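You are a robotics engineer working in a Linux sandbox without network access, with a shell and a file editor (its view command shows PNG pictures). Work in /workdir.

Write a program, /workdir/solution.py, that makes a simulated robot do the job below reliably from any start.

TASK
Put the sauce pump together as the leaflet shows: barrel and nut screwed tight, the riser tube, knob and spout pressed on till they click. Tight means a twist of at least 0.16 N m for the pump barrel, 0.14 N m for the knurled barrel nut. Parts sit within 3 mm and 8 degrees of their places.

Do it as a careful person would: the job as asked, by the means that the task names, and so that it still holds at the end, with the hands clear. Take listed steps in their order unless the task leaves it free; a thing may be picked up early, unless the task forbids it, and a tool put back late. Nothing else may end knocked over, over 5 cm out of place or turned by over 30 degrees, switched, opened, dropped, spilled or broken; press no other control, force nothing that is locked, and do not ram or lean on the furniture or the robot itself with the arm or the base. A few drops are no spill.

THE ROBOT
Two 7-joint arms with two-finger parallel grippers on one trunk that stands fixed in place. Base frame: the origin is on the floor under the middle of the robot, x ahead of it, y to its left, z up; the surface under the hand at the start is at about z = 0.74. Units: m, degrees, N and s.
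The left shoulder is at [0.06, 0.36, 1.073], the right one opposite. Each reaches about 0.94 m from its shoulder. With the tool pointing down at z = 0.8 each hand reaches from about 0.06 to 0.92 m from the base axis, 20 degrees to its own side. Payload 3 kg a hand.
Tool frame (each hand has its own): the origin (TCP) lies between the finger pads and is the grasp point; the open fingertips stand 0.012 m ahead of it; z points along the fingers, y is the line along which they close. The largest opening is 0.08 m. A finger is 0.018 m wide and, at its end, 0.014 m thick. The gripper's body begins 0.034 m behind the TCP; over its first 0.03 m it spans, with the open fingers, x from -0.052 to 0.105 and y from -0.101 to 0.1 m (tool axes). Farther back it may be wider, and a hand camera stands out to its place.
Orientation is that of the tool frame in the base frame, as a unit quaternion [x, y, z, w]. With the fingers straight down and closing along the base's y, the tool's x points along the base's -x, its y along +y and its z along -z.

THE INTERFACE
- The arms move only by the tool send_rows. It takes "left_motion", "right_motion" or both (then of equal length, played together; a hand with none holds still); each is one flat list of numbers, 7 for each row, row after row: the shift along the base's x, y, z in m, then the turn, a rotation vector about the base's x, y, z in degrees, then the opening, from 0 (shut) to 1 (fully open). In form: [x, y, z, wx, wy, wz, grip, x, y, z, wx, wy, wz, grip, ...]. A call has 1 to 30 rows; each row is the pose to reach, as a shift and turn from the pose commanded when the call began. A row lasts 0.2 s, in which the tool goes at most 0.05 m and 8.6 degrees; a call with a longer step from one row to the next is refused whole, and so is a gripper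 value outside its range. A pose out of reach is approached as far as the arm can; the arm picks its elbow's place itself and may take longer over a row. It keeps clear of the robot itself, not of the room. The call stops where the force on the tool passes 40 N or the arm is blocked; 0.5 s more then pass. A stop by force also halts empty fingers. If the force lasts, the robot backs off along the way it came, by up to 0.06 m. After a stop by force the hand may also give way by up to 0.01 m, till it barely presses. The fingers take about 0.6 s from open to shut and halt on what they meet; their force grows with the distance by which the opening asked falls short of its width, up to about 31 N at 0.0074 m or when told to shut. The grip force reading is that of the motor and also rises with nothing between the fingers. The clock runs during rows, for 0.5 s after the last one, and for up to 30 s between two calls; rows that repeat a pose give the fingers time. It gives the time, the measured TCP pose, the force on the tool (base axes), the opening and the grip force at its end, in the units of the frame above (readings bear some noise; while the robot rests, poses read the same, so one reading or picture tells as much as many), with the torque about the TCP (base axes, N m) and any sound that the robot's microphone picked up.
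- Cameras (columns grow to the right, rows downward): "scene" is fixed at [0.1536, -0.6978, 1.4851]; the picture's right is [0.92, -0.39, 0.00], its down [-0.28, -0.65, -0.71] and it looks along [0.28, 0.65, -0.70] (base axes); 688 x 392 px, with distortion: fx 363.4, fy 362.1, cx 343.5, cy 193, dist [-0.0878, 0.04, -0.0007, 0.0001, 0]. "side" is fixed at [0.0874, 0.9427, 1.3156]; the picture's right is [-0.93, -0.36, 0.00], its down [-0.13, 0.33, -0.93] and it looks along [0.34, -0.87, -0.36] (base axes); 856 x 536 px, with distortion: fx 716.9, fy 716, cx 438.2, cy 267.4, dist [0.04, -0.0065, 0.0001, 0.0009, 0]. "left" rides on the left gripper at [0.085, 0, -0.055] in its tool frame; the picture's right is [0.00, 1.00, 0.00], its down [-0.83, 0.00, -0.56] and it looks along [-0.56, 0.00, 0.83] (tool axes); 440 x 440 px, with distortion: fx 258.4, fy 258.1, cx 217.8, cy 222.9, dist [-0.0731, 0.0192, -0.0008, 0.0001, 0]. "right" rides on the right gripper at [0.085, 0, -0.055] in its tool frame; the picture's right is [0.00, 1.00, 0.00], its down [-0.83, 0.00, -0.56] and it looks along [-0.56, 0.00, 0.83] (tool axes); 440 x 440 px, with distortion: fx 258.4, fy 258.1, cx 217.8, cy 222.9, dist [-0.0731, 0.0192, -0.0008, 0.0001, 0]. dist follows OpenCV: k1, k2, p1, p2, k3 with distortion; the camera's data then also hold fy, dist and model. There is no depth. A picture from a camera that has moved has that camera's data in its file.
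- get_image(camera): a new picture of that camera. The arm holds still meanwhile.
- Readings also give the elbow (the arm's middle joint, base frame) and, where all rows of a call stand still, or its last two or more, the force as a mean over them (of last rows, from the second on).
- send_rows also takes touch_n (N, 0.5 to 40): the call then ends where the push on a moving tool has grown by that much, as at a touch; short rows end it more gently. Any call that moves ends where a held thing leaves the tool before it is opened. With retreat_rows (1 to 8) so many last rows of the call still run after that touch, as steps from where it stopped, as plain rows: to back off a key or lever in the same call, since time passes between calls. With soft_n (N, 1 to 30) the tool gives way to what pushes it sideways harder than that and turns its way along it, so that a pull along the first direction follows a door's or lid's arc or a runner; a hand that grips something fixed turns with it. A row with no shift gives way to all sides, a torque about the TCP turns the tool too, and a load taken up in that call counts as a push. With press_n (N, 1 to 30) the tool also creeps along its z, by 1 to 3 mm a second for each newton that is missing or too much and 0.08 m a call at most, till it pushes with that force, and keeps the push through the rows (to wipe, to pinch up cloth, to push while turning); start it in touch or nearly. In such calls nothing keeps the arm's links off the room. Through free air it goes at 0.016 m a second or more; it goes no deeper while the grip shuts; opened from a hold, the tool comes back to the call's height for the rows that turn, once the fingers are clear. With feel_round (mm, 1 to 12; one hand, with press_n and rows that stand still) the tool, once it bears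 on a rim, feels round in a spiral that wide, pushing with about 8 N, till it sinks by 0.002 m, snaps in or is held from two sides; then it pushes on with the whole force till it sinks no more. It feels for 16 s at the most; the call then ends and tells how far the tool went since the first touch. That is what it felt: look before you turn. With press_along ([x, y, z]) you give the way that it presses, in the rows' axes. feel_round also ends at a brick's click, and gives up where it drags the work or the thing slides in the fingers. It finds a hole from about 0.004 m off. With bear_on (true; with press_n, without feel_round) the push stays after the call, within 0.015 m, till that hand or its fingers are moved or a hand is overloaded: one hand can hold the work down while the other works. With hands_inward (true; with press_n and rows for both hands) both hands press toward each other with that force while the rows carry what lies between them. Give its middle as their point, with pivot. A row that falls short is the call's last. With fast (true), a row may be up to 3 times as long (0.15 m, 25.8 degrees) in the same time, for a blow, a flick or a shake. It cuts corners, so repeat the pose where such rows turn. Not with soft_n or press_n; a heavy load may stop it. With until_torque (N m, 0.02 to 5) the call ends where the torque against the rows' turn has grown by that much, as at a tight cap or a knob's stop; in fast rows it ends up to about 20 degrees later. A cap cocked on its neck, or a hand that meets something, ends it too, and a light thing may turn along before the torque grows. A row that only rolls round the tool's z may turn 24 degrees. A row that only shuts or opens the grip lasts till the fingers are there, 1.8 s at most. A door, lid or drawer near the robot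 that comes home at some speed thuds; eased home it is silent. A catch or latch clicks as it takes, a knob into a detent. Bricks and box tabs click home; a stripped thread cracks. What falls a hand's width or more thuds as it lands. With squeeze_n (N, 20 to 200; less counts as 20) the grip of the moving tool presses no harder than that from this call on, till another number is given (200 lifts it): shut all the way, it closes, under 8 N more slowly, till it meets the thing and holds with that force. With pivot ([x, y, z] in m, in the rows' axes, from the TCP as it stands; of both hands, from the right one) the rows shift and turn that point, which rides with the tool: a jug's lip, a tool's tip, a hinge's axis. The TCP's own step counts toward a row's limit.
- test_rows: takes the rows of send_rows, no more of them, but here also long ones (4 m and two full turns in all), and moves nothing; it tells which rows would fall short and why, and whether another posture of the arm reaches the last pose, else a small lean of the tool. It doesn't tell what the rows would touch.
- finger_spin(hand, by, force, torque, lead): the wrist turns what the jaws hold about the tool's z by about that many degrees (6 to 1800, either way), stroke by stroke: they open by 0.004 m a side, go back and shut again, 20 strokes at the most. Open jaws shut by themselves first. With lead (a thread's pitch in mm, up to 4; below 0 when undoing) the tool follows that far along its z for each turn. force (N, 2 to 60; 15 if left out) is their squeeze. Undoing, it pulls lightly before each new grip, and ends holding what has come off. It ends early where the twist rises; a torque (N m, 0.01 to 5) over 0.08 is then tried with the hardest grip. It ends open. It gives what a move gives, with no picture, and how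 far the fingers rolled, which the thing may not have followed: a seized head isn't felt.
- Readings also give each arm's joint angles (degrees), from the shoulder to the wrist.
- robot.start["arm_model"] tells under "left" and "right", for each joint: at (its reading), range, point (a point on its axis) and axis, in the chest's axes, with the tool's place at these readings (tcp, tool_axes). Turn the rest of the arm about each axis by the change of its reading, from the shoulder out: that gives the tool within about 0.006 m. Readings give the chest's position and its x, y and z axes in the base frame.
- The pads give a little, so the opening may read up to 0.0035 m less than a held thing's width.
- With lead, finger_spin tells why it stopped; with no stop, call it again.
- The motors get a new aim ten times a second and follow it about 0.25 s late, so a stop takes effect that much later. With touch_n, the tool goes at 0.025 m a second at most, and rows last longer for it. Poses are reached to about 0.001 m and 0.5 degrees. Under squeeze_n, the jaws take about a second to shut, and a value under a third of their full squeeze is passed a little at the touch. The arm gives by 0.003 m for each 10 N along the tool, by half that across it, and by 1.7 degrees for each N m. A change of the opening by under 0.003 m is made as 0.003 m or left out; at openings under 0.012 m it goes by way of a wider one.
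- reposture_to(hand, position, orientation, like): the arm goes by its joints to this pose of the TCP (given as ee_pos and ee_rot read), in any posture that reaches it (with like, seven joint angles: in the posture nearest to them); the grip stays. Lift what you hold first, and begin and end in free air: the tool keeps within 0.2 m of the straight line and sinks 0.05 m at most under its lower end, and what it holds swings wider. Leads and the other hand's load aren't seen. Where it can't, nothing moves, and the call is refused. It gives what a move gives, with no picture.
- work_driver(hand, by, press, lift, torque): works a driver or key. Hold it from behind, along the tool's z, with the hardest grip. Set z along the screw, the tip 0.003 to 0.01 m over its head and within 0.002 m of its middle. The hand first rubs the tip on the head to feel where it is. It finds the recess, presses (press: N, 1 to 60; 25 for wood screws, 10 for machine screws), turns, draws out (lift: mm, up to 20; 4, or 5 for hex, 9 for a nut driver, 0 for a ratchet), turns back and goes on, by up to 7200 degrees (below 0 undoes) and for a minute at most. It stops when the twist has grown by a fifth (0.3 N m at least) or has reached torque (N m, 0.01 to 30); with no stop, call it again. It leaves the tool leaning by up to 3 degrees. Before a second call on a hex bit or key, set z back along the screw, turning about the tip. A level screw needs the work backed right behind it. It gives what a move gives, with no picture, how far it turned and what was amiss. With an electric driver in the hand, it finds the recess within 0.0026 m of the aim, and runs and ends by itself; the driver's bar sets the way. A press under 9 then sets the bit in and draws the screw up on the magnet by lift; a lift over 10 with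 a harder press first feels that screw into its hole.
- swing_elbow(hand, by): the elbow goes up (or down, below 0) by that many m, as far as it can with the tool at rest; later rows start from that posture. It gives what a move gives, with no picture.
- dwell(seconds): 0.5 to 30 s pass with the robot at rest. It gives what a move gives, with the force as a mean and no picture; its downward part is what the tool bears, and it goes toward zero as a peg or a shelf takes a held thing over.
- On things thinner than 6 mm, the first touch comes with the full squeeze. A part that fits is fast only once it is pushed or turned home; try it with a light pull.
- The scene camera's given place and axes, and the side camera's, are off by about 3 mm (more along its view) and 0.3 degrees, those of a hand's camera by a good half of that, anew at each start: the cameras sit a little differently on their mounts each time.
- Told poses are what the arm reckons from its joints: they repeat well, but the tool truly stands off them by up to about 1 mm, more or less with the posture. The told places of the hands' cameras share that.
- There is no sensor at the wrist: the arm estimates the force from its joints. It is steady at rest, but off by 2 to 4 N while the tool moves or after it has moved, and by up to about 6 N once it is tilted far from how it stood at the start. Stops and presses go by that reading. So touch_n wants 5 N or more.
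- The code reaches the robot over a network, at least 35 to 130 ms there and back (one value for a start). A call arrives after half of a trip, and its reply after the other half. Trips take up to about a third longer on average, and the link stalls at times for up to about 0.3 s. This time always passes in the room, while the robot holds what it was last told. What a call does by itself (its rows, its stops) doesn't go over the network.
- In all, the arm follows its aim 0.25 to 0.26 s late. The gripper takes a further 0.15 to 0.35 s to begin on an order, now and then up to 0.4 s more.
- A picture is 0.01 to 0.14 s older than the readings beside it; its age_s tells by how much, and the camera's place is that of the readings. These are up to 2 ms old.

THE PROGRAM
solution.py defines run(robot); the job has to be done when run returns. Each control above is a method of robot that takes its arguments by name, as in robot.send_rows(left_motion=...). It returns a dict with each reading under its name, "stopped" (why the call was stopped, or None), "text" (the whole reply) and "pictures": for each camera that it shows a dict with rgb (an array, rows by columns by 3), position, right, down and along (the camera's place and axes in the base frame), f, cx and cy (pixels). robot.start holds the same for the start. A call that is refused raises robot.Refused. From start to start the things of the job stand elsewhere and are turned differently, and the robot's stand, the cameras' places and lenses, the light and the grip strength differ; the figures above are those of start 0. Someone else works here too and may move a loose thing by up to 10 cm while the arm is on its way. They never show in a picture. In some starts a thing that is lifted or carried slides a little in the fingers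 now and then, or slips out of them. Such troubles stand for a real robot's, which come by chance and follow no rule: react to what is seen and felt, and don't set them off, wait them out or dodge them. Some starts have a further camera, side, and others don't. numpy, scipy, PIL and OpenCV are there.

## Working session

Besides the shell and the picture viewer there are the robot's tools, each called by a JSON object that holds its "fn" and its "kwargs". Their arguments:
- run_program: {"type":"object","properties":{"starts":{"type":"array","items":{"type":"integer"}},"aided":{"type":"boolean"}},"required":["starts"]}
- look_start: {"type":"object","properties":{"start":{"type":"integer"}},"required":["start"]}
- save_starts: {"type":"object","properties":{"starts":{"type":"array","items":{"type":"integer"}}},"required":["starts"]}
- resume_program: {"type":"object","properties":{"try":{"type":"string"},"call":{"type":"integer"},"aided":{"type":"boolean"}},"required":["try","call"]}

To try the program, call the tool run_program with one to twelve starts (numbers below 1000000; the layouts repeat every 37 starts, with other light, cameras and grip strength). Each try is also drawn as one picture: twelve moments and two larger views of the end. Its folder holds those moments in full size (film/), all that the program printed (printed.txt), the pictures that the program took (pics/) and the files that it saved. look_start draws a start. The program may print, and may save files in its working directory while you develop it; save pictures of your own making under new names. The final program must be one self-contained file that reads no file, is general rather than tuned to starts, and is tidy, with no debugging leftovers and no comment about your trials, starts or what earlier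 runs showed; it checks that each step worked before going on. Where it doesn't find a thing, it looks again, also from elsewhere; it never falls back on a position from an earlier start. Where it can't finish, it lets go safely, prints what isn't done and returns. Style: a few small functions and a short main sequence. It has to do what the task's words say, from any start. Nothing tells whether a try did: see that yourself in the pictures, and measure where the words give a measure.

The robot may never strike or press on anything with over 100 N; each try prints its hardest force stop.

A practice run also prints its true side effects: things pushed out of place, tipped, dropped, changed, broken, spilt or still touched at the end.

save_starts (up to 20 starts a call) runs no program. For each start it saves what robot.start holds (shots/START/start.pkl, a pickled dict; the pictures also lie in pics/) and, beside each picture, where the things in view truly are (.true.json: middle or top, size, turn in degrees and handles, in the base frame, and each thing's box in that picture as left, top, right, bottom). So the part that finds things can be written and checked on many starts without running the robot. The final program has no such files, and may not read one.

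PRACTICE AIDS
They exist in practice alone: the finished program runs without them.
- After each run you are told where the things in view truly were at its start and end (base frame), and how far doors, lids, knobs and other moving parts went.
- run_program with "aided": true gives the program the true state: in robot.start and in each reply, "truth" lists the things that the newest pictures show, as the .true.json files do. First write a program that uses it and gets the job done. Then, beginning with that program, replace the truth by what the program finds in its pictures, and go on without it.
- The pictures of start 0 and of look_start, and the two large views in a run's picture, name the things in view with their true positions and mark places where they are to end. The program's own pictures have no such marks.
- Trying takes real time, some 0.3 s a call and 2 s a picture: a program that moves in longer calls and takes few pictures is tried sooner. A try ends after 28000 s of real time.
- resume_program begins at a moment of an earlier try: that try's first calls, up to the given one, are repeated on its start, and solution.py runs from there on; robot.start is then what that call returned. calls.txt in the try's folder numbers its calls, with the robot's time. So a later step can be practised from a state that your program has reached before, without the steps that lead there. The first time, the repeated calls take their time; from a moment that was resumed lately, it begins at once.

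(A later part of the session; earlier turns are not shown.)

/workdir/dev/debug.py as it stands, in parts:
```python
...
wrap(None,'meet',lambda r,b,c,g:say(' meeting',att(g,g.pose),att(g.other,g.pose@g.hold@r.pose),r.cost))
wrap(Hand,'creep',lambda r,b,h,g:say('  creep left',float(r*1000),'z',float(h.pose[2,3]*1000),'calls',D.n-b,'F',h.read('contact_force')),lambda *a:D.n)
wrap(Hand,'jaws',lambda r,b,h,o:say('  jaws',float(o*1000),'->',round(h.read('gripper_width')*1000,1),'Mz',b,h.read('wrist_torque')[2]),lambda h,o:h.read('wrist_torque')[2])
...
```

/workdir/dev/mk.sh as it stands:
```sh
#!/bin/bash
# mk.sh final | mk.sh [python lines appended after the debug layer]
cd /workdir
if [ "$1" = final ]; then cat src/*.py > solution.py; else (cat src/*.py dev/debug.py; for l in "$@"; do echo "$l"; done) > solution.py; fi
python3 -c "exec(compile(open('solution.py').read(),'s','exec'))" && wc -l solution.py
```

{"fn": "run_program", "kwargs": {"starts": [132,133,134,135,136,137,138,139,140,147], "aided": true}}

```text
start 132: the program crashed; ended at 179 s after 74 calls; force stops 0; side effects: none; picture: runs/044_start132/film.png
truly, at the start (base frame, m): valve block middle [0.58, -0.046, 0.764], turned -96.0 degrees; large valve ball middle [0.54, 0.165, 0.771], turned -90.0 degrees; small valve ball middle [0.54, 0.095, 0.767], turned -90.0 degrees; barrel seal middle [0.545, 0.233, 0.764], turned -90.0 degrees; pump lid middle [0.752, -0.277, 0.772], turned -90.0 degrees; return spring middle [0.518, 0.316, 0.767], turned 61.0 degrees; plunger middle [0.48, 0.191, 0.794], turned -1.0 degrees; portion collar middle [0.652, -0.28, 0.759], turned 21.0 degrees; portion collar middle [0.592, -0.273, 0.759], turned -61.0 degrees; pump barrel middle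 [0.755, 0.225, 0.798], turned -90.0 degrees; riser tube middle [0.755, 0.115, 0.821], turned -90.0 degrees; knurled barrel nut middle [0.642, -0.212, 0.762], turned -90.0 degrees; plunger knob middle [0.511, -0.214, 0.765], turned -89.0 degrees; sauce spout middle [0.595, -0.377, 0.759], turned -158.0 degrees; lid board middle [0.652, -0.277, 0.752], turned -90.0 degrees; barrel board middle [0.655, 0.165, 0.757], turned -90.0 degrees
truly, at the end (base frame, m): valve block middle [0.58, -0.046, 0.764], turned -96.0 degrees; large valve ball middle [0.582, -0.022, 0.757], turned -122.0 degrees; small valve ball middle [0.575, -0.088, 0.76], turned -96.0 degrees; barrel seal middle [0.545, 0.233, 0.764], turned -90.0 degrees; pump lid middle [0.752, -0.277, 0.772], turned -90.0 degrees; return spring middle [0.518, 0.316, 0.767], turned 61.0 degrees; plunger middle [0.48, 0.191, 0.794], turned -1.0 degrees; portion collar middle [0.652, -0.28, 0.759], turned 21.0 degrees; portion collar middle [0.592, -0.273, 0.759], turned -61.0 degrees; pump barrel middle [0.755, 0.225, 0.798], turned -90.0 degrees; riser tube middle [0.755, 0.115, 0.821], turned -90.0 degrees; knurled barrel nut middle [0.642, -0.212, 0.762], turned -90.0 degrees; plunger knob middle [0.511, -0.214, 0.765], turned -89.0 degrees; sauce spout middle [0.595, -0.377, 0.759], turned -158.0 degrees; barrel board middle [0.655, 0.165, 0.757], turned -90.0 degrees
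Traceback (most recent call last):
  File "solution.py", line 1913, in run
    try: _run(robot)
         ~~~~^^^^^^^
  File "solution.py", line 1802, in run
    install(cell, name)
    ~~~~~~~^^^^^^^^^^^^
  File "solution.py", line 1909, in install
    if n not in c.scene.mounted and (not ONLY or n in ONLY): _install(c,n)
                                                             ~~~~~~~~^^^^^
  File "solution.py", line 1849, in g
    r=f(*a,**k); after(r,b,*a,**k); return r
  File "solution.py", line 1770, in install
    bring(cell, name)
    ~~~~~^^^^^^^^^^^^
  File "solution.py", line 1759, in bring
    hand = hand or pick(cell, name)
                   ~~~~^^^^^^^^^^^^
  File "solution.py", line 1573, in pick
    take(hand, name, shift(*correction) @ tool, grasp)
    ~~~~^^^^^^^^^^^^^^^^^^^^^^^^^^^^^^^^^^^^^^^^^^^^^^
  File "solution.py", line 1522, in take
    hand.creep(standing_off(tool, -5 * MM), step=0.8 * MM)
    ~~~~~~~~~~^^^^^^^^^^^^^^^^^^^^^^^^^^^^^^^^^^^^^^^^^^^^
  File "solution.py", line 1848, in g
    b=before(*a,**k) if before else None
      ~~~~~~^^^^^^^^
TypeError: <lambda>() got an unexpected keyword argument 'step'

start 133: the program crashed; ended at 175 s after 74 calls; force stops 0; side effects: none; picture: runs/044_start133/film.png
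truly, at the start (base frame, m): valve block middle [0.563, -0.055, 0.764], turned -89.0 degrees; large valve ball middle [0.44, 0.165, 0.771], turned -90.0 degrees; small valve ball middle [0.44, 0.095, 0.767], turned -90.0 degrees; barrel seal middle [0.445, 0.233, 0.764], turned -90.0 degrees; pump lid middle [0.655, -0.275, 0.772], turned -90.0 degrees; return spring middle [0.562, 0.139, 0.78], turned -106.0 degrees; plunger middle [0.414, 0.302, 0.794], turned -88.0 degrees; portion collar middle [0.52, -0.285, 0.759], turned -90.0 degrees; portion collar middle [0.449, -0.261, 0.759], turned -160.0 degrees; pump barrel middle [0.655, 0.225, 0.798], turned -90.0 degrees; riser tube middle [0.626, 0.129, 0.768], turned 175.0 degrees; knurled barrel nut middle [0.545, -0.21, 0.762], turned -90.0 degrees; plunger knob middle [0.414, -0.2, 0.765], turned 132.0 degrees; sauce spout middle [0.38, -0.336, 0.754], turned 3.0 degrees; lid board middle [0.555, -0.275, 0.752], turned -90.0 degrees; barrel board middle [0.555, 0.165, 0.757], turned -90.0 degrees
truly, at the end (base frame, m): valve block middle [0.563, -0.055, 0.764], turned -89.0 degrees; large valve ball middle [0.562, -0.031, 0.757], turned -142.0 degrees; small valve ball middle [0.563, -0.097, 0.76], turned -78.0 degrees; barrel seal middle [0.445, 0.233, 0.764], turned -90.0 degrees; pump lid middle [0.655, -0.275, 0.772], turned -90.0 degrees; return spring middle [0.562, 0.139, 0.78], turned -106.0 degrees; plunger middle [0.414, 0.302, 0.794], turned -88.0 degrees; portion collar middle [0.52, -0.285, 0.759], turned -90.0 degrees; portion collar middle [0.449, -0.261, 0.759], turned -160.0 degrees; pump barrel middle [0.655, 0.225, 0.798], turned -90.0 degrees; riser tube middle [0.625, 0.129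, 0.768], turned 175.0 degrees; knurled barrel nut middle [0.545, -0.21, 0.762], turned -90.0 degrees; plunger knob middle [0.414, -0.2, 0.765], turned 132.0 degrees; sauce spout middle [0.38, -0.336, 0.754], turned 3.0 degrees; barrel board middle [0.555, 0.165, 0.757], turned -90.0 degrees; lid board middle [0.555, -0.275, 0.752], turned -90.0 degrees
Traceback (most recent call last):
  File "solution.py", line 1913, in run
    try: _run(robot)
         ~~~~^^^^^^^
  File "solution.py", line 1802, in run
    install(cell, name)
    ~~~~~~~^^^^^^^^^^^^
  File "solution.py", line 1909, in install
    if n not in c.scene.mounted and (not ONLY or n in ONLY): _install(c,n)
                                                             ~~~~~~~~^^^^^
  File "solution.py", line 1849, in g
    r=f(*a,**k); after(r,b,*a,**k); return r
  File "solution.py", line 1770, in install
    bring(cell, name)
    ~~~~~^^^^^^^^^^^^
  File "solution.py", line 1759, in bring
    hand = hand or pick(cell, name)
                   ~~~~^^^^^^^^^^^^
  File "solution.py", line 1573, in pick
    take(hand, name, shift(*correction) @ tool, grasp)
    ~~~~^^^^^^^^^^^^^^^^^^^^^^^^^^^^^^^^^^^^^^^^^^^^^^
  File "solution.py", line 1522, in take
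    hand.creep(standing_off(tool, -5 * MM), step=0.8 * MM)
    ~~~~~~~~~~^^^^^^^^^^^^^^^^^^^^^^^^^^^^^^^^^^^^^^^^^^^^
  File "solution.py", line 1848, in g
    b=before(*a,**k) if before else None
      ~~~~~~^^^^^^^^
TypeError: <lambda>() got an unexpected keyword argument 'step'

start 134: the program crashed; ended at 173 s after 76 calls; force stops 0; side effects: none; picture: runs/044_start134/film.png
truly, at the start (base frame, m): valve block middle [0.531, -0.111, 0.764], turned -99.0 degrees; large valve ball middle [0.44, 0.115, 0.771], turned -90.0 degrees; small valve ball middle [0.44, 0.045, 0.767], turned -90.0 degrees; barrel seal middle [0.445, 0.183, 0.764], turned -90.0 degrees; pump lid middle [0.655, -0.325, 0.772], turned -90.0 degrees; return spring middle [0.454, 0.246, 0.767], turned 102.0 degrees; plunger middle [0.586, 0.079, 0.807], turned 165.0 degrees; portion collar middle [0.508, -0.346, 0.759], turned 38.0 degrees; portion collar middle [0.394, -0.311, 0.755], turned 85.0 degrees; pump barrel middle [0.655, 0.175, 0.798], turned -90.0 degrees; riser tube middle [0.655, 0.065, 0.821], turned -90.0 degrees; knurled barrel nut middle [0.556, -0.274, 0.762], turned -88.0 degrees; plunger knob middle [0.427, -0.243, 0.765], turned -98.0 degrees; sauce spout middle [0.491, -0.476, 0.749], turned 7.0 degrees; lid board middle [0.555, -0.325, 0.752], turned -90.0 degrees; barrel board middle [0.555, 0.115, 0.757], turned -90.0 degrees
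truly, at the end (base frame, m): valve block middle [0.531, -0.111, 0.764], turned -99.0 degrees; large valve ball middle [0.534, -0.088, 0.757], turned -119.0 degrees; small valve ball middle [0.525, -0.152, 0.76], turned -125.0 degrees; barrel seal middle [0.445, 0.183, 0.764], turned -90.0 degrees; pump lid middle [0.655, -0.325, 0.772], turned -90.0 degrees; return spring middle [0.454, 0.246, 0.767], turned 102.0 degrees; plunger middle [0.586, 0.079, 0.807], turned 165.0 degrees; portion collar middle [0.508, -0.346, 0.759], turned 38.0 degrees; portion collar middle [0.394, -0.311, 0.755], turned 85.0 degrees; pump barrel middle [0.655, 0.175, 0.798], turned -90.0 degrees; riser tube middle [0.655, 0.065, 0.821], turned -90.0 degrees; knurled barrel nut middle [0.556, -0.274, 0.762], turned -88.0 degrees; plunger knob middle [0.427, -0.243, 0.765], turned -98.0 degrees; sauce spout middle [0.491, -0.476, 0.749], turned 7.0 degrees; barrel board middle [0.555, 0.115, 0.757], turned -90.0 degrees; lid board middle [0.555, -0.325, 0.752], turned -90.0 degrees
Traceback (most recent call last):
  File "solution.py", line 1913, in run
    try: _run(robot)
         ~~~~^^^^^^^
  File "solution.py", line 1802, in run
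    install(cell, name)
    ~~~~~~~^^^^^^^^^^^^
  File "solution.py", line 1909, in install
    if n not in c.scene.mounted and (not ONLY or n in ONLY): _install(c,n)
                                                             ~~~~~~~~^^^^^
  File "solution.py", line 1849, in g
    r=f(*a,**k); after(r,b,*a,**k); return r
  File "solution.py", line 1770, in install
    bring(cell, name)
    ~~~~~^^^^^^^^^^^^
  File "solution.py", line 1759, in bring
    hand = hand or pick(cell, name)
                   ~~~~^^^^^^^^^^^^
  File "solution.py", line 1573, in pick
    take(hand, name, shift(*correction) @ tool, grasp)
    ~~~~^^^^^^^^^^^^^^^^^^^^^^^^^^^^^^^^^^^^^^^^^^^^^^
  File "solution.py", line 1522, in take
    hand.creep(standing_off(tool, -5 * MM), step=0.8 * MM)
    ~~~~~~~~~~^^^^^^^^^^^^^^^^^^^^^^^^^^^^^^^^^^^^^^^^^^^^
  File "solution.py", line 1848, in g
    b=before(*a,**k) if before else None
      ~~~~~~^^^^^^^^
TypeError: <lambda>() got an unexpected keyword argument 'step'

start 135: the program crashed; ended at 176 s after 76 calls; force stops 0; side effects: none; picture: runs/044_start135/film.png
truly, at the start (base frame, m): valve block middle [0.663, -0.006, 0.764], turned -90.0 degrees; large valve ball middle [0.54, 0.215, 0.771], turned -90.0 degrees; small valve ball middle [0.54, 0.145, 0.767], turned -90.0 degrees; barrel seal middle [0.545, 0.283, 0.764], turned -90.0 degrees; pump lid middle [0.755, -0.225, 0.772], turned -90.0 degrees; return spring middle [0.61, 0.176, 0.78], turned -122.0 degrees; plunger middle [0.477, 0.201, 0.794], turned 146.0 degrees; portion collar middle [0.669, -0.227, 0.759], turned 156.0 degrees; portion collar middle [0.571, -0.241, 0.759], turned 60.0 degrees; pump barrel middle [0.755, 0.275, 0.798],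 turned -90.0 degrees; riser tube middle [0.787, 0.166, 0.768], turned -91.0 degrees; knurled barrel nut middle [0.645, -0.16, 0.762], turned -90.0 degrees; plunger knob middle [0.55, -0.16, 0.765], turned -90.0 degrees; sauce spout middle [0.605, -0.372, 0.749], turned 154.0 degrees; barrel board middle [0.655, 0.215, 0.757], turned -90.0 degrees; lid board middle [0.655, -0.225, 0.752], turned -90.0 degrees
truly, at the end (base frame, m): valve block middle [0.663, -0.006, 0.764], turned -90.0 degrees; large valve ball middle [0.663, 0.018, 0.757], turned -168.0 degrees; small valve ball middle [0.663, -0.048, 0.76], turned -158.0 degrees; barrel seal middle [0.545, 0.283, 0.764], turned -90.0 degrees; pump lid middle [0.755, -0.225, 0.772], turned -90.0 degrees; return spring middle [0.61, 0.176, 0.78], turned -122.0 degrees; plunger middle [0.477, 0.201, 0.794], turned 146.0 degrees; portion collar middle [0.669, -0.227, 0.759], turned 156.0 degrees; portion collar middle [0.571, -0.241, 0.759], turned 60.0 degrees; pump barrel middle [0.755, 0.275, 0.798], turned -90.0 degrees; riser tube middle [0.79, 0.166, 0.768], turned -22.0 degrees; knurled barrel nut middle [0.645, -0.16, 0.762], turned -90.0 degrees; plunger knob middle [0.55, -0.16, 0.765], turned -90.0 degrees; sauce spout middle [0.605, -0.372, 0.749], turned 154.0 degrees; barrel board middle [0.655, 0.215, 0.757], turned -90.0 degrees
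Traceback (most recent call last):
  File "solution.py", line 1913, in run
    try: _run(robot)
         ~~~~^^^^^^^
  File "solution.py", line 1802, in run
    install(cell, name)
    ~~~~~~~^^^^^^^^^^^^
  File "solution.py", line 1909, in install
    if n not in c.scene.mounted and (not ONLY or n in ONLY): _install(c,n)
                                                             ~~~~~~~~^^^^^
  File "solution.py", line 1849, in g
    r=f(*a,**k); after(r,b,*a,**k); return r
  File "solution.py", line 1770, in install
    bring(cell, name)
    ~~~~~^^^^^^^^^^^^
  File "solution.py", line 1759, in bring
    hand = hand or pick(cell, name)
                   ~~~~^^^^^^^^^^^^
  File "solution.py", line 1573, in pick
    take(hand, name, shift(*correction) @ tool, grasp)
    ~~~~^^^^^^^^^^^^^^^^^^^^^^^^^^^^^^^^^^^^^^^^^^^^^^
  File "solution.py", line 1522, in take
    hand.creep(standing_off(tool, -5 * MM), step=0.8 * MM)
    ~~~~~~~~~~^^^^^^^^^^^^^^^^^^^^^^^^^^^^^^^^^^^^^^^^^^^^
  File "solution.py", line 1848, in g
    b=before(*a,**k) if before else None
      ~~~~~~^^^^^^^^
TypeError: <lambda>() got an unexpected keyword argument 'step'

start 136: the program crashed; ended at 179 s after 79 calls; force stops 0; side effects: none; picture: runs/044_start136/film.png
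truly, at the start (base frame, m): valve block middle [0.444, -0.021, 0.764], turned -85.0 degrees; large valve ball middle [0.39, 0.215, 0.771], turned -90.0 degrees; small valve ball middle [0.39, 0.145, 0.767], turned -90.0 degrees; barrel seal middle [0.395, 0.283, 0.764], turned -90.0 degrees; pump lid middle [0.608, -0.238, 0.772], turned -90.0 degrees; return spring middle [0.46, 0.193, 0.78], turned -51.0 degrees; plunger middle [0.326, 0.321, 0.794], turned 27.0 degrees; portion collar middle [0.471, -0.229, 0.759], turned 9.0 degrees; portion collar middle [0.403, -0.248, 0.759], turned -90.0 degrees; pump barrel middle [0.605, 0.275, 0.798], turned -90.0 degrees; riser tube middle [0.636, 0.176, 0.768], turned -99.0 degrees; knurled barrel nut middle [0.498, -0.173, 0.762], turned -90.0 degrees; plunger knob middle [0.403, -0.173, 0.765], turned -90.0 degrees; sauce spout middle [0.354, -0.306, 0.762], turned 96.0 degrees; lid board middle [0.508, -0.238, 0.752], turned -90.0 degrees; sauce pump leaflet middle [0.809, 0.057, 0.873], turned -84.0 degrees
truly, at the end (base frame, m): valve block middle [0.444, -0.021, 0.764], turned -85.0 degrees; large valve ball middle [0.441, 0.002, 0.757], turned -135.0 degrees; small valve ball middle [0.446, -0.064, 0.76], turned -70.0 degrees; barrel seal middle [0.395, 0.283, 0.764], turned -90.0 degrees; pump lid middle [0.608, -0.238, 0.772], turned -90.0 degrees; return spring middle [0.46, 0.193, 0.78], turned -51.0 degrees; plunger middle [0.326, 0.321, 0.794], turned 27.0 degrees; portion collar middle [0.471, -0.229, 0.759], turned 9.0 degrees; portion collar middle [0.403, -0.248, 0.759], turned -90.0 degrees; pump barrel middle [0.605, 0.275, 0.798], turned -90.0 degrees; riser tube middle [0.639, 0.176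, 0.768], turned -28.0 degrees; knurled barrel nut middle [0.498, -0.173, 0.762], turned -90.0 degrees; plunger knob middle [0.403, -0.173, 0.765], turned -90.0 degrees; sauce spout middle [0.354, -0.306, 0.762], turned 96.0 degrees; barrel board middle [0.505, 0.215, 0.757], turned -90.0 degrees; lid board middle [0.508, -0.238, 0.752], turned -90.0 degrees
Traceback (most recent call last):
  File "solution.py", line 1913, in run
    try: _run(robot)
         ~~~~^^^^^^^
  File "solution.py", line 1802, in run
    install(cell, name)
    ~~~~~~~^^^^^^^^^^^^
  File "solution.py", line 1909, in install
    if n not in c.scene.mounted and (not ONLY or n in ONLY): _install(c,n)
                                                             ~~~~~~~~^^^^^
  File "solution.py", line 1849, in g
    r=f(*a,**k); after(r,b,*a,**k); return r
  File "solution.py", line 1770, in install
    bring(cell, name)
    ~~~~~^^^^^^^^^^^^
  File "solution.py", line 1759, in bring
    hand = hand or pick(cell, name)
                   ~~~~^^^^^^^^^^^^
  File "solution.py", line 1573, in pick
    take(hand, name, shift(*correction) @ tool, grasp)
    ~~~~^^^^^^^^^^^^^^^^^^^^^^^^^^^^^^^^^^^^^^^^^^^^^^
  File "solution.py", line 1522, in take
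    hand.creep(standing_off(tool, -5 * MM), step=0.8 * MM)
    ~~~~~~~~~~^^^^^^^^^^^^^^^^^^^^^^^^^^^^^^^^^^^^^^^^^^^^
  File "solution.py", line 1848, in g
    b=before(*a,**k) if before else None
      ~~~~~~^^^^^^^^
TypeError: <lambda>() got an unexpected keyword argument 'step'

start 137: the program crashed; ended at 171 s after 74 calls; force stops 0; side effects: none; picture: runs/044_start137/film.png
truly, at the start (base frame, m): valve block middle [0.647, -0.002, 0.764], turned -97.0 degrees; large valve ball middle [0.59, 0.215, 0.771], turned -90.0 degrees; small valve ball middle [0.59, 0.145, 0.767], turned -90.0 degrees; barrel seal middle [0.595, 0.283, 0.764], turned -90.0 degrees; pump lid middle [0.799, -0.233, 0.772], turned -90.0 degrees; return spring middle [0.632, 0.204, 0.78], turned -97.0 degrees; plunger middle [0.743, 0.188, 0.807], turned 52.0 degrees; portion collar middle [0.68, -0.249, 0.759], turned 22.0 degrees; portion collar middle [0.511, -0.252, 0.746], turned -155.0 degrees; pump barrel middle [0.805, 0.275, 0.798], turned -90.0 degrees; riser tube middle [0.845, 0.169, 0.768], turned -77.0 degrees; knurled barrel nut middle [0.689, -0.169, 0.762], turned -90.0 degrees; plunger knob middle [0.57, -0.171, 0.765], turned 83.0 degrees; sauce spout middle [0.707, -0.36, 0.76], turned -23.0 degrees; lid board middle [0.699, -0.234, 0.752], turned -90.0 degrees; barrel board middle [0.705, 0.215, 0.757], turned -90.0 degrees
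truly, at the end (base frame, m): valve block middle [0.647, -0.002, 0.764], turned -97.0 degrees; large valve ball middle [0.65, 0.023, 0.757], turned -138.0 degrees; small valve ball middle [0.641, -0.043, 0.76], turned -64.0 degrees; barrel seal middle [0.595, 0.283, 0.764], turned -90.0 degrees; pump lid middle [0.799, -0.233, 0.772], turned -90.0 degrees; return spring middle [0.632, 0.204, 0.78], turned -97.0 degrees; plunger middle [0.743, 0.188, 0.807], turned 53.0 degrees; portion collar middle [0.68, -0.249, 0.759], turned 22.0 degrees; portion collar middle [0.511, -0.252, 0.746], turned -155.0 degrees; pump barrel middle [0.805, 0.275, 0.798], turned -90.0 degrees; riser tube middle [0.845, 0.169, 0.768], turned -72.0 degrees; knurled barrel nut middle [0.689, -0.169, 0.762], turned -90.0 degrees; plunger knob middle [0.57, -0.171, 0.765], turned 83.0 degrees; sauce spout middle [0.707, -0.36, 0.76], turned -23.0 degrees; barrel board middle [0.705, 0.215, 0.757], turned -90.0 degrees
Traceback (most recent call last):
  File "solution.py", line 1913, in run
    try: _run(robot)
         ~~~~^^^^^^^
  File "solution.py", line 1802, in run
    install(cell, name)
    ~~~~~~~^^^^^^^^^^^^
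  File "solution.py", line 1909, in install
    if n not in c.scene.mounted and (not ONLY or n in ONLY): _install(c,n)
                                                             ~~~~~~~~^^^^^
  File "solution.py", line 1849, in g
    r=f(*a,**k); after(r,b,*a,**k); return r
  File "solution.py", line 1770, in install
    bring(cell, name)
    ~~~~~^^^^^^^^^^^^
  File "solution.py", line 1759, in bring
    hand = hand or pick(cell, name)
                   ~~~~^^^^^^^^^^^^
  File "solution.py", line 1573, in pick
    take(hand, name, shift(*correction) @ tool, grasp)
    ~~~~^^^^^^^^^^^^^^^^^^^^^^^^^^^^^^^^^^^^^^^^^^^^^^
  File "solution.py", line 1522, in take
    hand.creep(standing_off(tool, -5 * MM), step=0.8 * MM)
    ~~~~~~~~~~^^^^^^^^^^^^^^^^^^^^^^^^^^^^^^^^^^^^^^^^^^^^
  File "solution.py", line 1848, in g
    b=before(*a,**k) if before else None
      ~~~~~~^^^^^^^^
TypeError: <lambda>() got an unexpected keyword argument 'step'

start 138: the program crashed; ended at 175 s after 75 calls; force stops 0; side effects: none; picture: runs/044_start138/film.png
truly, at the start (base frame, m): valve block middle [0.46, 0.001, 0.764], turned -96.0 degrees; large valve ball middle [0.39, 0.215, 0.771], turned -90.0 degrees; small valve ball middle [0.39, 0.145, 0.767], turned -90.0 degrees; barrel seal middle [0.395, 0.283, 0.764], turned -90.0 degrees; pump lid middle [0.616, -0.239, 0.772], turned -90.0 degrees; return spring middle [0.36, 0.342, 0.767], turned 166.0 degrees; plunger middle [0.332, 0.234, 0.794], turned -90.0 degrees; portion collar middle [0.323, -0.197, 0.746], turned -166.0 degrees; portion collar middle [0.434, -0.249, 0.759], turned 159.0 degrees; pump barrel middle [0.605, 0.275, 0.798], turned -90.0 degrees; riser tube middle [0.605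, 0.165, 0.821], turned -90.0 degrees; knurled barrel nut middle [0.506, -0.174, 0.762], turned -90.0 degrees; plunger knob middle [0.411, -0.174, 0.765], turned -90.0 degrees; sauce spout middle [0.426, -0.401, 0.749], turned -156.0 degrees; lid board middle [0.516, -0.239, 0.752], turned -90.0 degrees; barrel board middle [0.505, 0.215, 0.757], turned -90.0 degrees
truly, at the end (base frame, m): valve block middle [0.46, 0.001, 0.764], turned -96.0 degrees; large valve ball middle [0.462, 0.025, 0.757], turned -118.0 degrees; small valve ball middle [0.455, -0.04, 0.76], turned -88.0 degrees; barrel seal middle [0.395, 0.283, 0.764], turned -90.0 degrees; pump lid middle [0.616, -0.239, 0.772], turned -90.0 degrees; return spring middle [0.36, 0.342, 0.767], turned 166.0 degrees; plunger middle [0.332, 0.234, 0.794], turned -90.0 degrees; portion collar middle [0.323, -0.197, 0.746], turned -166.0 degrees; portion collar middle [0.434, -0.249, 0.759], turned 159.0 degrees; pump barrel middle [0.605, 0.275, 0.798], turned -90.0 degrees; riser tube middle [0.605, 0.165, 0.821], turned -90.0 degrees; knurled barrel nut middle [0.506, -0.174, 0.762], turned -90.0 degrees; plunger knob middle [0.411, -0.174, 0.765], turned -90.0 degrees; sauce spout middle [0.426, -0.401, 0.749], turned -156.0 degrees; barrel board middle [0.505, 0.215, 0.757], turned -90.0 degrees; lid board middle [0.516, -0.239, 0.752], turned -90.0 degrees
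Traceback (most recent call last):
  File "solution.py", line 1913, in run
    try: _run(robot)
         ~~~~^^^^^^^
  File "solution.py", line 1802, in run
    install(cell, name)
    ~~~~~~~^^^^^^^^^^^^
  File "solution.py", line 1909, in install
    if n not in c.scene.mounted and (not ONLY or n in ONLY): _install(c,n)
                                                             ~~~~~~~~^^^^^
  File "solution.py", line 1849, in g
    r=f(*a,**k); after(r,b,*a,**k); return r
  File "solution.py", line 1770, in install
    bring(cell, name)
    ~~~~~^^^^^^^^^^^^
  File "solution.py", line 1759, in bring
    hand = hand or pick(cell, name)
                   ~~~~^^^^^^^^^^^^
  File "solution.py", line 1573, in pick
    take(hand, name, shift(*correction) @ tool, grasp)
    ~~~~^^^^^^^^^^^^^^^^^^^^^^^^^^^^^^^^^^^^^^^^^^^^^^
  File "solution.py", line 1522, in take
    hand.creep(standing_off(tool, -5 * MM), step=0.8 * MM)
    ~~~~~~~~~~^^^^^^^^^^^^^^^^^^^^^^^^^^^^^^^^^^^^^^^^^^^^
  File "solution.py", line 1848, in g
    b=before(*a,**k) if before else None
      ~~~~~~^^^^^^^^
TypeError: <lambda>() got an unexpected keyword argument 'step'

start 139: the program crashed; ended at 177 s after 76 calls; force stops 0; side effects: none; picture: runs/044_start139/film.png
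truly, at the start (base frame, m): valve block middle [0.56, 0.05, 0.764], turned -103.0 degrees; large valve ball middle [0.44, 0.265, 0.771], turned -90.0 degrees; small valve ball middle [0.44, 0.195, 0.767], turned -90.0 degrees; barrel seal middle [0.445, 0.333, 0.764], turned -90.0 degrees; pump lid middle [0.655, -0.175, 0.772], turned -90.0 degrees; return spring middle [0.582, 0.219, 0.78], turned 166.0 degrees; plunger middle [0.421, 0.464, 0.751], turned 171.0 degrees; portion collar middle [0.548, -0.201, 0.759], turned 41.0 degrees; portion collar middle [0.492, -0.186, 0.759], turned 69.0 degrees; pump barrel middle [0.655, 0.325, 0.798], turned -90.0 degrees; riser tube middle [0.655, 0.215, 0.821], turned -90.0 degrees; knurled barrel nut middle [0.518, -0.12, 0.762], turned 89.0 degrees; plunger knob middle [0.45, -0.11, 0.765], turned -90.0 degrees; sauce spout middle [0.594, -0.326, 0.749], turned -49.0 degrees; sauce pump leaflet middle [0.855, 0.083, 0.873], turned -90.0 degrees; lid board middle [0.555, -0.175, 0.752], turned -90.0 degrees
truly, at the end (base frame, m): valve block middle [0.56, 0.05, 0.764], turned -103.0 degrees; large valve ball middle [0.564, 0.074, 0.757], turned -105.0 degrees; small valve ball middle [0.551, 0.009, 0.76], turned -137.0 degrees; barrel seal middle [0.445, 0.333, 0.764], turned -90.0 degrees; pump lid middle [0.655, -0.175, 0.772], turned -90.0 degrees; return spring middle [0.582, 0.219, 0.78], turned 166.0 degrees; plunger middle [0.421, 0.464, 0.751], turned 171.0 degrees; portion collar middle [0.548, -0.201, 0.759], turned 41.0 degrees; portion collar middle [0.492, -0.186, 0.759], turned 69.0 degrees; pump barrel middle [0.655, 0.325, 0.798], turned -90.0 degrees; riser tube middle [0.655, 0.215, 0.821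], turned -90.0 degrees; knurled barrel nut middle [0.518, -0.12, 0.762], turned 89.0 degrees; plunger knob middle [0.45, -0.11, 0.765], turned -90.0 degrees; sauce spout middle [0.594, -0.326, 0.749], turned -49.0 degrees; barrel board middle [0.555, 0.265, 0.757], turned -90.0 degrees
Traceback (most recent call last):
  File "solution.py", line 1913, in run
    try: _run(robot)
         ~~~~^^^^^^^
  File "solution.py", line 1802, in run
    install(cell, name)
    ~~~~~~~^^^^^^^^^^^^
  File "solution.py", line 1909, in install
    if n not in c.scene.mounted and (not ONLY or n in ONLY): _install(c,n)
                                                             ~~~~~~~~^^^^^
  File "solution.py", line 1849, in g
    r=f(*a,**k); after(r,b,*a,**k); return r
  File "solution.py", line 1770, in install
    bring(cell, name)
    ~~~~~^^^^^^^^^^^^
  File "solution.py", line 1759, in bring
    hand = hand or pick(cell, name)
                   ~~~~^^^^^^^^^^^^
  File "solution.py", line 1573, in pick
    take(hand, name, shift(*correction) @ tool, grasp)
    ~~~~^^^^^^^^^^^^^^^^^^^^^^^^^^^^^^^^^^^^^^^^^^^^^^
  File "solution.py", line 1522, in take
    hand.creep(standing_off(tool, -5 * MM), step=0.8 * MM)
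    ~~~~~~~~~~^^^^^^^^^^^^^^^^^^^^^^^^^^^^^^^^^^^^^^^^^^^^
  File "solution.py", line 1848, in g
    b=before(*a,**k) if before else None
      ~~~~~~^^^^^^^^
TypeError: <lambda>() got an unexpected keyword argument 'step'

start 140: the program crashed; ended at 169 s after 76 calls; force stops 0; side effects: none; picture: runs/044_start140/film.png
truly, at the start (base frame, m): valve block middle [0.448, -0.045, 0.764], turned -97.0 degrees; large valve ball middle [0.39, 0.165, 0.771], turned -90.0 degrees; small valve ball middle [0.39, 0.095, 0.767], turned -90.0 degrees; barrel seal middle [0.395, 0.233, 0.764], turned -90.0 degrees; pump lid middle [0.605, -0.275, 0.772], turned -90.0 degrees; return spring middle [0.436, 0.151, 0.78], turned -149.0 degrees; plunger middle [0.355, 0.292, 0.794], turned 116.0 degrees; portion collar middle [0.428, -0.273, 0.759], turned 24.0 degrees; portion collar middle [0.328, -0.262, 0.746], turned 86.0 degrees; pump barrel middle [0.605, 0.225, 0.798], turned -90.0 degrees; riser tube middle [0.569, 0.124, 0.768], turned -139.0 degrees; knurled barrel nut middle [0.495, -0.21, 0.762], turned -90.0 degrees; plunger knob middle [0.354, -0.199, 0.765], turned 110.0 degrees; sauce spout middle [0.387, -0.343, 0.762], turned -141.0 degrees; lid board middle [0.505, -0.275, 0.752], turned -90.0 degrees; sauce pump leaflet middle [0.812, -0.017, 0.873], turned -80.0 degrees
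truly, at the end (base frame, m): valve block middle [0.448, -0.045, 0.764], turned -97.0 degrees; large valve ball middle [0.452, -0.022, 0.757], turned -160.0 degrees; small valve ball middle [0.443, -0.087, 0.76], turned -97.0 degrees; barrel seal middle [0.395, 0.233, 0.764], turned -90.0 degrees; pump lid middle [0.605, -0.275, 0.772], turned -90.0 degrees; return spring middle [0.436, 0.151, 0.78], turned -149.0 degrees; plunger middle [0.355, 0.292, 0.794], turned 116.0 degrees; portion collar middle [0.428, -0.273, 0.759], turned 24.0 degrees; portion collar middle [0.328, -0.262, 0.746], turned 86.0 degrees; pump barrel middle [0.605, 0.225, 0.798], turned -90.0 degrees; riser tube middle [0.566, 0.126, 0.768], turned 150.0 degrees; knurled barrel nut middle [0.495, -0.21, 0.762], turned -90.0 degrees; plunger knob middle [0.354, -0.199, 0.765], turned 110.0 degrees; sauce spout middle [0.387, -0.343, 0.762], turned -141.0 degrees; barrel board middle [0.505, 0.165, 0.757], turned -90.0 degrees; lid board middle [0.505, -0.275, 0.752], turned -90.0 degrees
Traceback (most recent call last):
  File "solution.py", line 1913, in run
    try: _run(robot)
         ~~~~^^^^^^^
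  File "solution.py", line 1802, in run
    install(cell, name)
    ~~~~~~~^^^^^^^^^^^^
  File "solution.py", line 1909, in install
    if n not in c.scene.mounted and (not ONLY or n in ONLY): _install(c,n)
                                                             ~~~~~~~~^^^^^
  File "solution.py", line 1849, in g
    r=f(*a,**k); after(r,b,*a,**k); return r
  File "solution.py", line 1770, in install
    bring(cell, name)
    ~~~~~^^^^^^^^^^^^
  File "solution.py", line 1759, in bring
    hand = hand or pick(cell, name)
                   ~~~~^^^^^^^^^^^^
  File "solution.py", line 1573, in pick
    take(hand, name, shift(*correction) @ tool, grasp)
    ~~~~^^^^^^^^^^^^^^^^^^^^^^^^^^^^^^^^^^^^^^^^^^^^^^
  File "solution.py", line 1522, in take
    hand.creep(standing_off(tool, -5 * MM), step=0.8 * MM)
    ~~~~~~~~~~^^^^^^^^^^^^^^^^^^^^^^^^^^^^^^^^^^^^^^^^^^^^
  File "solution.py", line 1848, in g
    b=before(*a,**k) if before else None
      ~~~~~~^^^^^^^^
TypeError: <lambda>() got an unexpected keyword argument 'step'

start 147: the program crashed; ended at 176 s after 75 calls; force stops 0; side effects: none; picture: runs/044_start147/film.png
truly, at the start (base frame, m): valve block middle [0.671, 0.047, 0.764], turned -88.0 degrees; large valve ball middle [0.59, 0.265, 0.771], turned -90.0 degrees; small valve ball middle [0.59, 0.195, 0.767], turned -90.0 degrees; barrel seal middle [0.595, 0.333, 0.764], turned -90.0 degrees; pump lid middle [0.805, -0.175, 0.772], turned -90.0 degrees; return spring middle [0.567, 0.42, 0.767], turned 45.0 degrees; plunger middle [0.652, 0.226, 0.807], turned 106.0 degrees; portion collar middle [0.694, -0.175, 0.759], turned -138.0 degrees; portion collar middle [0.624, -0.168, 0.759], turned 17.0 degrees; pump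 barrel middle [0.805, 0.325, 0.798], turned -90.0 degrees; riser tube middle [0.805, 0.215, 0.821], turned -90.0 degrees; knurled barrel nut middle [0.695, -0.11, 0.762], turned -90.0 degrees; plunger knob middle [0.589, -0.099, 0.765], turned 83.0 degrees; sauce spout middle [0.731, -0.297, 0.756], turned -166.0 degrees; lid board middle [0.705, -0.175, 0.752], turned -90.0 degrees; barrel board middle [0.705, 0.265, 0.757], turned -90.0 degrees
truly, at the end (base frame, m): valve block middle [0.671, 0.047, 0.764], turned -88.0 degrees; large valve ball middle [0.67, 0.072, 0.757], turned -105.0 degrees; small valve ball middle [0.673, 0.004, 0.76], turned -26.0 degrees; barrel seal middle [0.595, 0.333, 0.764], turned -90.0 degrees; pump lid middle [0.805, -0.175, 0.772], turned -90.0 degrees; return spring middle [0.567, 0.42, 0.767], turned 45.0 degrees; plunger middle [0.652, 0.226, 0.807], turned 106.0 degrees; portion collar middle [0.694, -0.175, 0.759], turned -138.0 degrees; portion collar middle [0.624, -0.168, 0.759], turned 17.0 degrees; pump barrel middle [0.805, 0.325, 0.798], turned -90.0 degrees; riser tube middle [0.805, 0.215, 0.821], turned -90.0 degrees; knurled barrel nut middle [0.695, -0.11, 0.762], turned -90.0 degrees; plunger knob middle [0.589, -0.099, 0.765], turned 83.0 degrees; sauce spout middle [0.731, -0.297, 0.756], turned -166.0 degrees; barrel board middle [0.705, 0.265, 0.757], turned -90.0 degrees; spindle plate middle [0.725, 0.24, 0.422], turned -90.0 degrees
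Traceback (most recent call last):
  File "solution.py", line 1913, in run
    try: _run(robot)
         ~~~~^^^^^^^
  File "solution.py", line 1802, in run
    install(cell, name)
    ~~~~~~~^^^^^^^^^^^^
  File "solution.py", line 1909, in install
    if n not in c.scene.mounted and (not ONLY or n in ONLY): _install(c,n)
                                                             ~~~~~~~~^^^^^
  File "solution.py", line 1849, in g
    r=f(*a,**k); after(r,b,*a,**k); return r
  File "solution.py", line 1770, in install
    bring(cell, name)
    ~~~~~^^^^^^^^^^^^
  File "solution.py", line 1759, in bring
    hand = hand or pick(cell, name)
                   ~~~~^^^^^^^^^^^^
  File "solution.py", line 1573, in pick
    take(hand, name, shift(*correction) @ tool, grasp)
    ~~~~^^^^^^^^^^^^^^^^^^^^^^^^^^^^^^^^^^^^^^^^^^^^^^
  File "solution.py", line 1522, in take
    hand.creep(standing_off(tool, -5 * MM), step=0.8 * MM)
    ~~~~~~~~~~^^^^^^^^^^^^^^^^^^^^^^^^^^^^^^^^^^^^^^^^^^^^
  File "solution.py", line 1848, in g
    b=before(*a,**k) if before else None
      ~~~~~~^^^^^^^^
TypeError: <lambda>() got an unexpected keyword argument 'step'
```

```bash
cd /workdir && rm -rf runs/044_* && sed -i "s/wrap(Hand,'creep',lambda r,b,h,g:/wrap(Hand,'creep',lambda r,b,h,g,**k:/; s/h.read('contact_force')),lambda \*a:D.n)/h.read('contact_force')),lambda *a,**k:D.n)/" dev/debug.py && grep -n "'creep'" dev/debug.py && dev/mk.sh "RESUME=('043_start147',427)" && python3 -m pyflakes solution.py 2>&1 | head
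```

```text
80:wrap(Hand,'creep',lambda r,b,h,g,**k:say('  creep left',float(r*1000),'z',float(h.pose[2,3]*1000),'calls',D.n-b,'F',h.read('contact_force')),lambda *a,**k:D.n)
1916 solution.py
python3.13: No module named pyflakes
```

{"fn": "resume_program", "kwargs": {"try": "043_start147", "call": 427, "aided": true}}

```text
start 147: the program ran to its end; ended at 1635 s after 265 calls; force stops 0; side effects: none; picture: runs/045_start147/film.png
truly, at the start (base frame, m): valve block middle [0.671, 0.047, 0.764], turned -88.0 degrees; large valve ball middle [0.59, 0.265, 0.771], turned -90.0 degrees; small valve ball middle [0.59, 0.195, 0.767], turned -90.0 degrees; barrel seal middle [0.595, 0.333, 0.764], turned -90.0 degrees; pump lid middle [0.805, -0.175, 0.772], turned -90.0 degrees; return spring middle [0.567, 0.42, 0.767], turned 45.0 degrees; plunger middle [0.652, 0.226, 0.807], turned 106.0 degrees; portion collar middle [0.694, -0.175, 0.759], turned -138.0 degrees; portion collar middle [0.624, -0.168, 0.759], turned 17.0 degrees; pump barrel middle [0.805, 0.325, 0.798], turned -90.0 degrees; riser tube middle [0.805, 0.215, 0.821], turned -90.0 degrees; knurled barrel nut middle [0.695, -0.11, 0.762], turned -90.0 degrees; plunger knob middle [0.589, -0.099, 0.765], turned 83.0 degrees; sauce spout middle [0.731, -0.297, 0.756], turned -166.0 degrees; lid board middle [0.705, -0.175, 0.752], turned -90.0 degrees; barrel board middle [0.705, 0.265, 0.757], turned -90.0 degrees
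truly, at the end (base frame, m): valve block middle [0.672, 0.047, 0.764], turned -89.0 degrees; large valve ball middle [0.672, 0.071, 0.757], turned -102.0 degrees; small valve ball middle [0.673, 0.006, 0.76], turned -61.0 degrees; barrel seal middle [0.672, 0.071, 0.773], turned -139.0 degrees; pump lid middle [0.673, 0.043, 0.857], turned -89.0 degrees; return spring middle [0.672, 0.07, 0.797], turned 46.0 degrees; plunger middle [0.671, 0.072, 0.879], turned 121.0 degrees; portion collar middle [0.671, 0.072, 0.878], turned -54.0 degrees; portion collar middle [0.671, 0.072, 0.89], turned -6.0 degrees; pump barrel middle [0.671, 0.071, 0.821], turned -102.0 degrees; riser tube middle [0.673, 0.005, 0.839], turned -150.0 degrees; knurled barrel nut middle [0.671, 0.071, 0.863], turned -53.0 degrees; plunger knob middle [0.171, 0.077, 0.058], turned 68.0 degrees; sauce spout middle [0.731, -0.297, 0.756], turned -167.0 degrees
Trying again: the knob left the right hand.
Trying again: the knob is not where it was.
Trying again: the knob is not where it was.
Trying again: the knob is not where it was.
Trying again: the knob is not to be found.
Trying again: the knob is not where it was.
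Trying again: the knob is not where it was.
Trying again: the knob is not where it was.
Stopped: the knob is not in its place after 8 tries. Not done: knob, spout
```

```bash
cd /workdir && grep -E "find|pick|!!|reply|hold" runs/045_start147/log.txt | cut -c1-150 | head -70
```

```text
[433 908s 11r]  find knob 0.04 share 0.83 err [-0.5  1.  -0.4] tilt 0.0/0
[433 908s 13r]  pick knob right [ 0.588 -0.098  0.772] lean [ 0. -0.] yaw 16 final cost 0.67 crowd 2.58
[435 915s 18r]   refine pick knob 3 share 0.84 err [-0.5  0.9 -0.3] tilt 0.0/0
[435 915s 18r]   refine pick knob 1 share 0.81 err [-0.4  0.9 -0.3] tilt 0.0/0
[440 923s 25r]   hold knob share 0.69 moved(tool) [-0.61  0.05  0.25] turned 0.3 err [-0.2  0.8 -0.2] tilt 0.4/0
[441 925s 28r]    reply: ['heard: thud', 'stopped in row 9 (right hand): the held thing left the tool; the commanded pose is now the measured one']
[442 927s 30r]    reply: ['heard: thud, thud']
[442 927s 30r] !! Trying again: the knob left the right hand.
[451 942s 51r]  find knob 0.33 share 0.32 err [ 318.6 -328.5  703. ] tilt 51.8/0
[455 958s 68r]  find knob 0.04 share 0.26 err [ 307.9 -315.4  701.9] tilt 79.4/0
[455 958s 70r]  find knob 0.04 share 0.26 err [ 281.1 -296.4  692.1] tilt 65.9/0
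[455 958s 71r]  pick knob right [ 0.454 -0.22   0.755] lean [ 0. 36.] yaw -0 final cost 3.0 crowd 0.69
[457 967s 79r]   refine pick knob 3 share 0.17 err [ 281.5 -295.6  691.6] tilt 67.4/0
[457 967s 79r]   refine pick knob 1 share 0.06 err [ 281.7 -293.9  691.6] tilt 67.5/0
[457 967s 79r] !! Trying again: the knob is not where it was.
[463 980s 95r]  find knob 0.04 share 0.28 err [ 292.9 -279.9  697.1] tilt 49.1/0
[463 980s 98r]  find knob 0.04 share 0.28 err [ 292.9 -279.7  697.1] tilt 49.1/0
[463 980s 99r]  pick knob right [ 0.463 -0.204  0.761] lean [-0.  7.] yaw 2 final cost 4.2 crowd 0.91
[465 990s 107r]   refine pick knob 3 share 0.19 err [ 293.  -279.1  697. ] tilt 49.0/0
[465 990s 107r]   refine pick knob 1 share 0.09 err [ 292.7 -277.4  697. ] tilt 51.7/0
[465 990s 107r] !! Trying again: the knob is not where it was.
[470 1003s 123r]  find knob 0.04 share 0.26 err [ 314.4 -298.   703.5] tilt 53.3/0
[470 1003s 126r]  find knob 0.04 share 0.28 err [ 293.9 -304.2  700.9] tilt 53.2/0
[478 1021s 149r]  find knob 0.33 share 0.26 err [ 283.7 -110.3  697.4] tilt 107.4/0
[482 1036s 164r]  find knob 0.04 share 0.33 err [ 279.1 -118.3  683.7] tilt 120.2/0
[482 1036s 167r]  find knob 0.04 share 0.34 err [ 278.4 -136.6  684.9] tilt 120.1/0
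[490 1055s 189r]  find knob 0.13 share 0.26 err [ 306.1 -237.7  700.3] tilt 82.1/0
[494 1071s 205r]  find knob 0.04 share 0.41 err [ 297.3 -239.6  697.4] tilt 109.6/0
[494 1071s 207r]  pick knob right [ 0.471 -0.163  0.764] lean [-0. -2.] yaw 179 PASS cost 7.45 crowd 0.65
[498 1085s 221r]   refine pick knob 3 share 0.33 err [ 297.5 -240.1  696.8] tilt 109.7/0
[498 1085s 221r]   refine pick knob 1 share 0.15 err [ 298.4 -240.2  697. ] tilt 110.1/0
[498 1085s 221r] !! Trying again: the knob is not where it was.
[503 1100s 239r]  find knob 0.04 share 0.31 err [ 278.3 -242.5  687.8] tilt 118.8/0
[503 1100s 242r]  find knob 0.04 share 0.35 err [ 280.5 -239.5  683.7] tilt 118.8/0
[512 1120s 265r]  find knob 0.33 share 0.36 err [293.5 -12.7 697.1] tilt 113.4/0
[517 1139s 288r]  find knob 0.04 share 0.3 err [279.7  -6.4 688.6] tilt 117.5/0
[517 1139s 291r]  find knob 0.04 share 0.3 err [279.7  -6.3 688.6] tilt 117.7/0
[526 1162s 318r]  find knob 0.13 share 0.2 err [311.1 -72.9 701.6] tilt 98.5/0
[530 1178s 336r]  find knob 0.04 share 0.31 err [301.8 -40.5 698.5] tilt 70.0/0
[530 1178s 339r]  find knob 0.04 share 0.32 err [301.7 -40.5 698.2] tilt 69.5/0
[539 1197s 362r]  find knob 0.33 share 0.4 err [ 324.3 -408.7  703.9] tilt 42.5/0
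[543 1211s 379r]  find knob 0.04 share 0.34 err [ 302.5 -439.1  698.8] tilt 94.6/0
[543 1211s 381r]  find knob 0.04 share 0.34 err [ 302.5 -439.1  698.8] tilt 94.6/0
[552 1232s 408r]  find knob 0.33 share 0.25 err [321.  105.3 702.6] tilt 46.3/0
[556 1247s 425r]  find knob 0.04 share 0.29 err [298.  137.8 703. ] tilt 70.8/0
[556 1247s 428r]  find knob 0.04 share 0.29 err [298.  137.6 703. ] tilt 70.8/0
[565 1267s 453r]  find knob 0.33 share 0.34 err [454.3 -50.1 707.2] tilt 63.7/0
[571 1286s 475r]  find knob 0.04 share 0.34 err [452.1 -55.4 707.7] tilt 102.8/0
[571 1286s 479r]  find knob 0.04 share 0.34 err [452.7 -55.4 705.2] tilt 102.7/0
[581 1311s 510r]  find knob 0.33 share 0.26 err [302.6 306.6 699. ] tilt 93.7/0
[587 1324s 527r]  find knob 0.04 share 0.31 err [297.2 272.9 699.7] tilt 78.3/0
[587 1324s 530r]  find knob 0.04 share 0.36 err [297.  245.1 701.3] tilt 78.5/0
[596 1346s 559r]  find knob 0.33 share 0.4 err [302.5 276.8 702.4] tilt 92.5/0
[601 1365s 583r]  find knob 0.04 share 0.25 err [297.3 246.7 698.7] tilt 57.0/0
[601 1365s 586r]  find knob 0.04 share 0.26 err [299.5 261.3 702.1] tilt 62.2/0
[609 1387s 617r]  find knob 0.33 share 0.36 err [460.9  69.8 700.5] tilt 95.9/0
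[614 1402s 639r]  find knob 0.04 share 0.25 err [437.7  24.1 701.4] tilt 76.1/0
[614 1402s 642r]  find knob 0.04 share 0.29 err [456.2  -3.1 705.3] tilt 95.6/0
[622 1422s 670r]  find knob 0.33 share 0.36 err [373.5 111.5 704.8] tilt 39.0/0
[626 1436s 687r]  find knob 0.04 share 0.3 err [333.2  92.9 706.9] tilt 67.0/0
[626 1436s 689r]  find knob 0.04 share 0.31 err [312.2  89.1 703.4] tilt 67.0/0
[635 1458s 718r]  find knob 0.33 share 0.41 err [ 322.6 -352.   700.8] tilt 37.6/0
[639 1472s 735r]  find knob 0.04 share 0.29 err [ 313.8 -314.1  700.8] tilt 100.3/0
[639 1472s 738r]  find knob 0.04 share 0.34 err [ 292.8 -289.2  696.4] tilt 118.2/0
[639 1472s 738r] !! Trying again: the knob is not to be found.
[644 1490s 762r]  find knob 0.04 share 0.28 err [ 278.9 -282.5  692.5] tilt 67.6/0
[644 1490s 764r]  find knob 0.04 share 0.27 err [ 278.9 -282.5  692.4] tilt 67.7/0
[644 1490s 765r]  pick knob right [ 0.452 -0.205  0.756] lean [-0. 38.] yaw 0 final cost 3.0 crowd 0.59
[646 1501s 775r]   refine pick knob 3 share 0.18 err [ 279.  -282.4  692.3] tilt 67.8/0
[646 1501s 775r]   refine pick knob 1 share 0.03 err [ 279.9 -282.8  692.3] tilt 67.8/0
```

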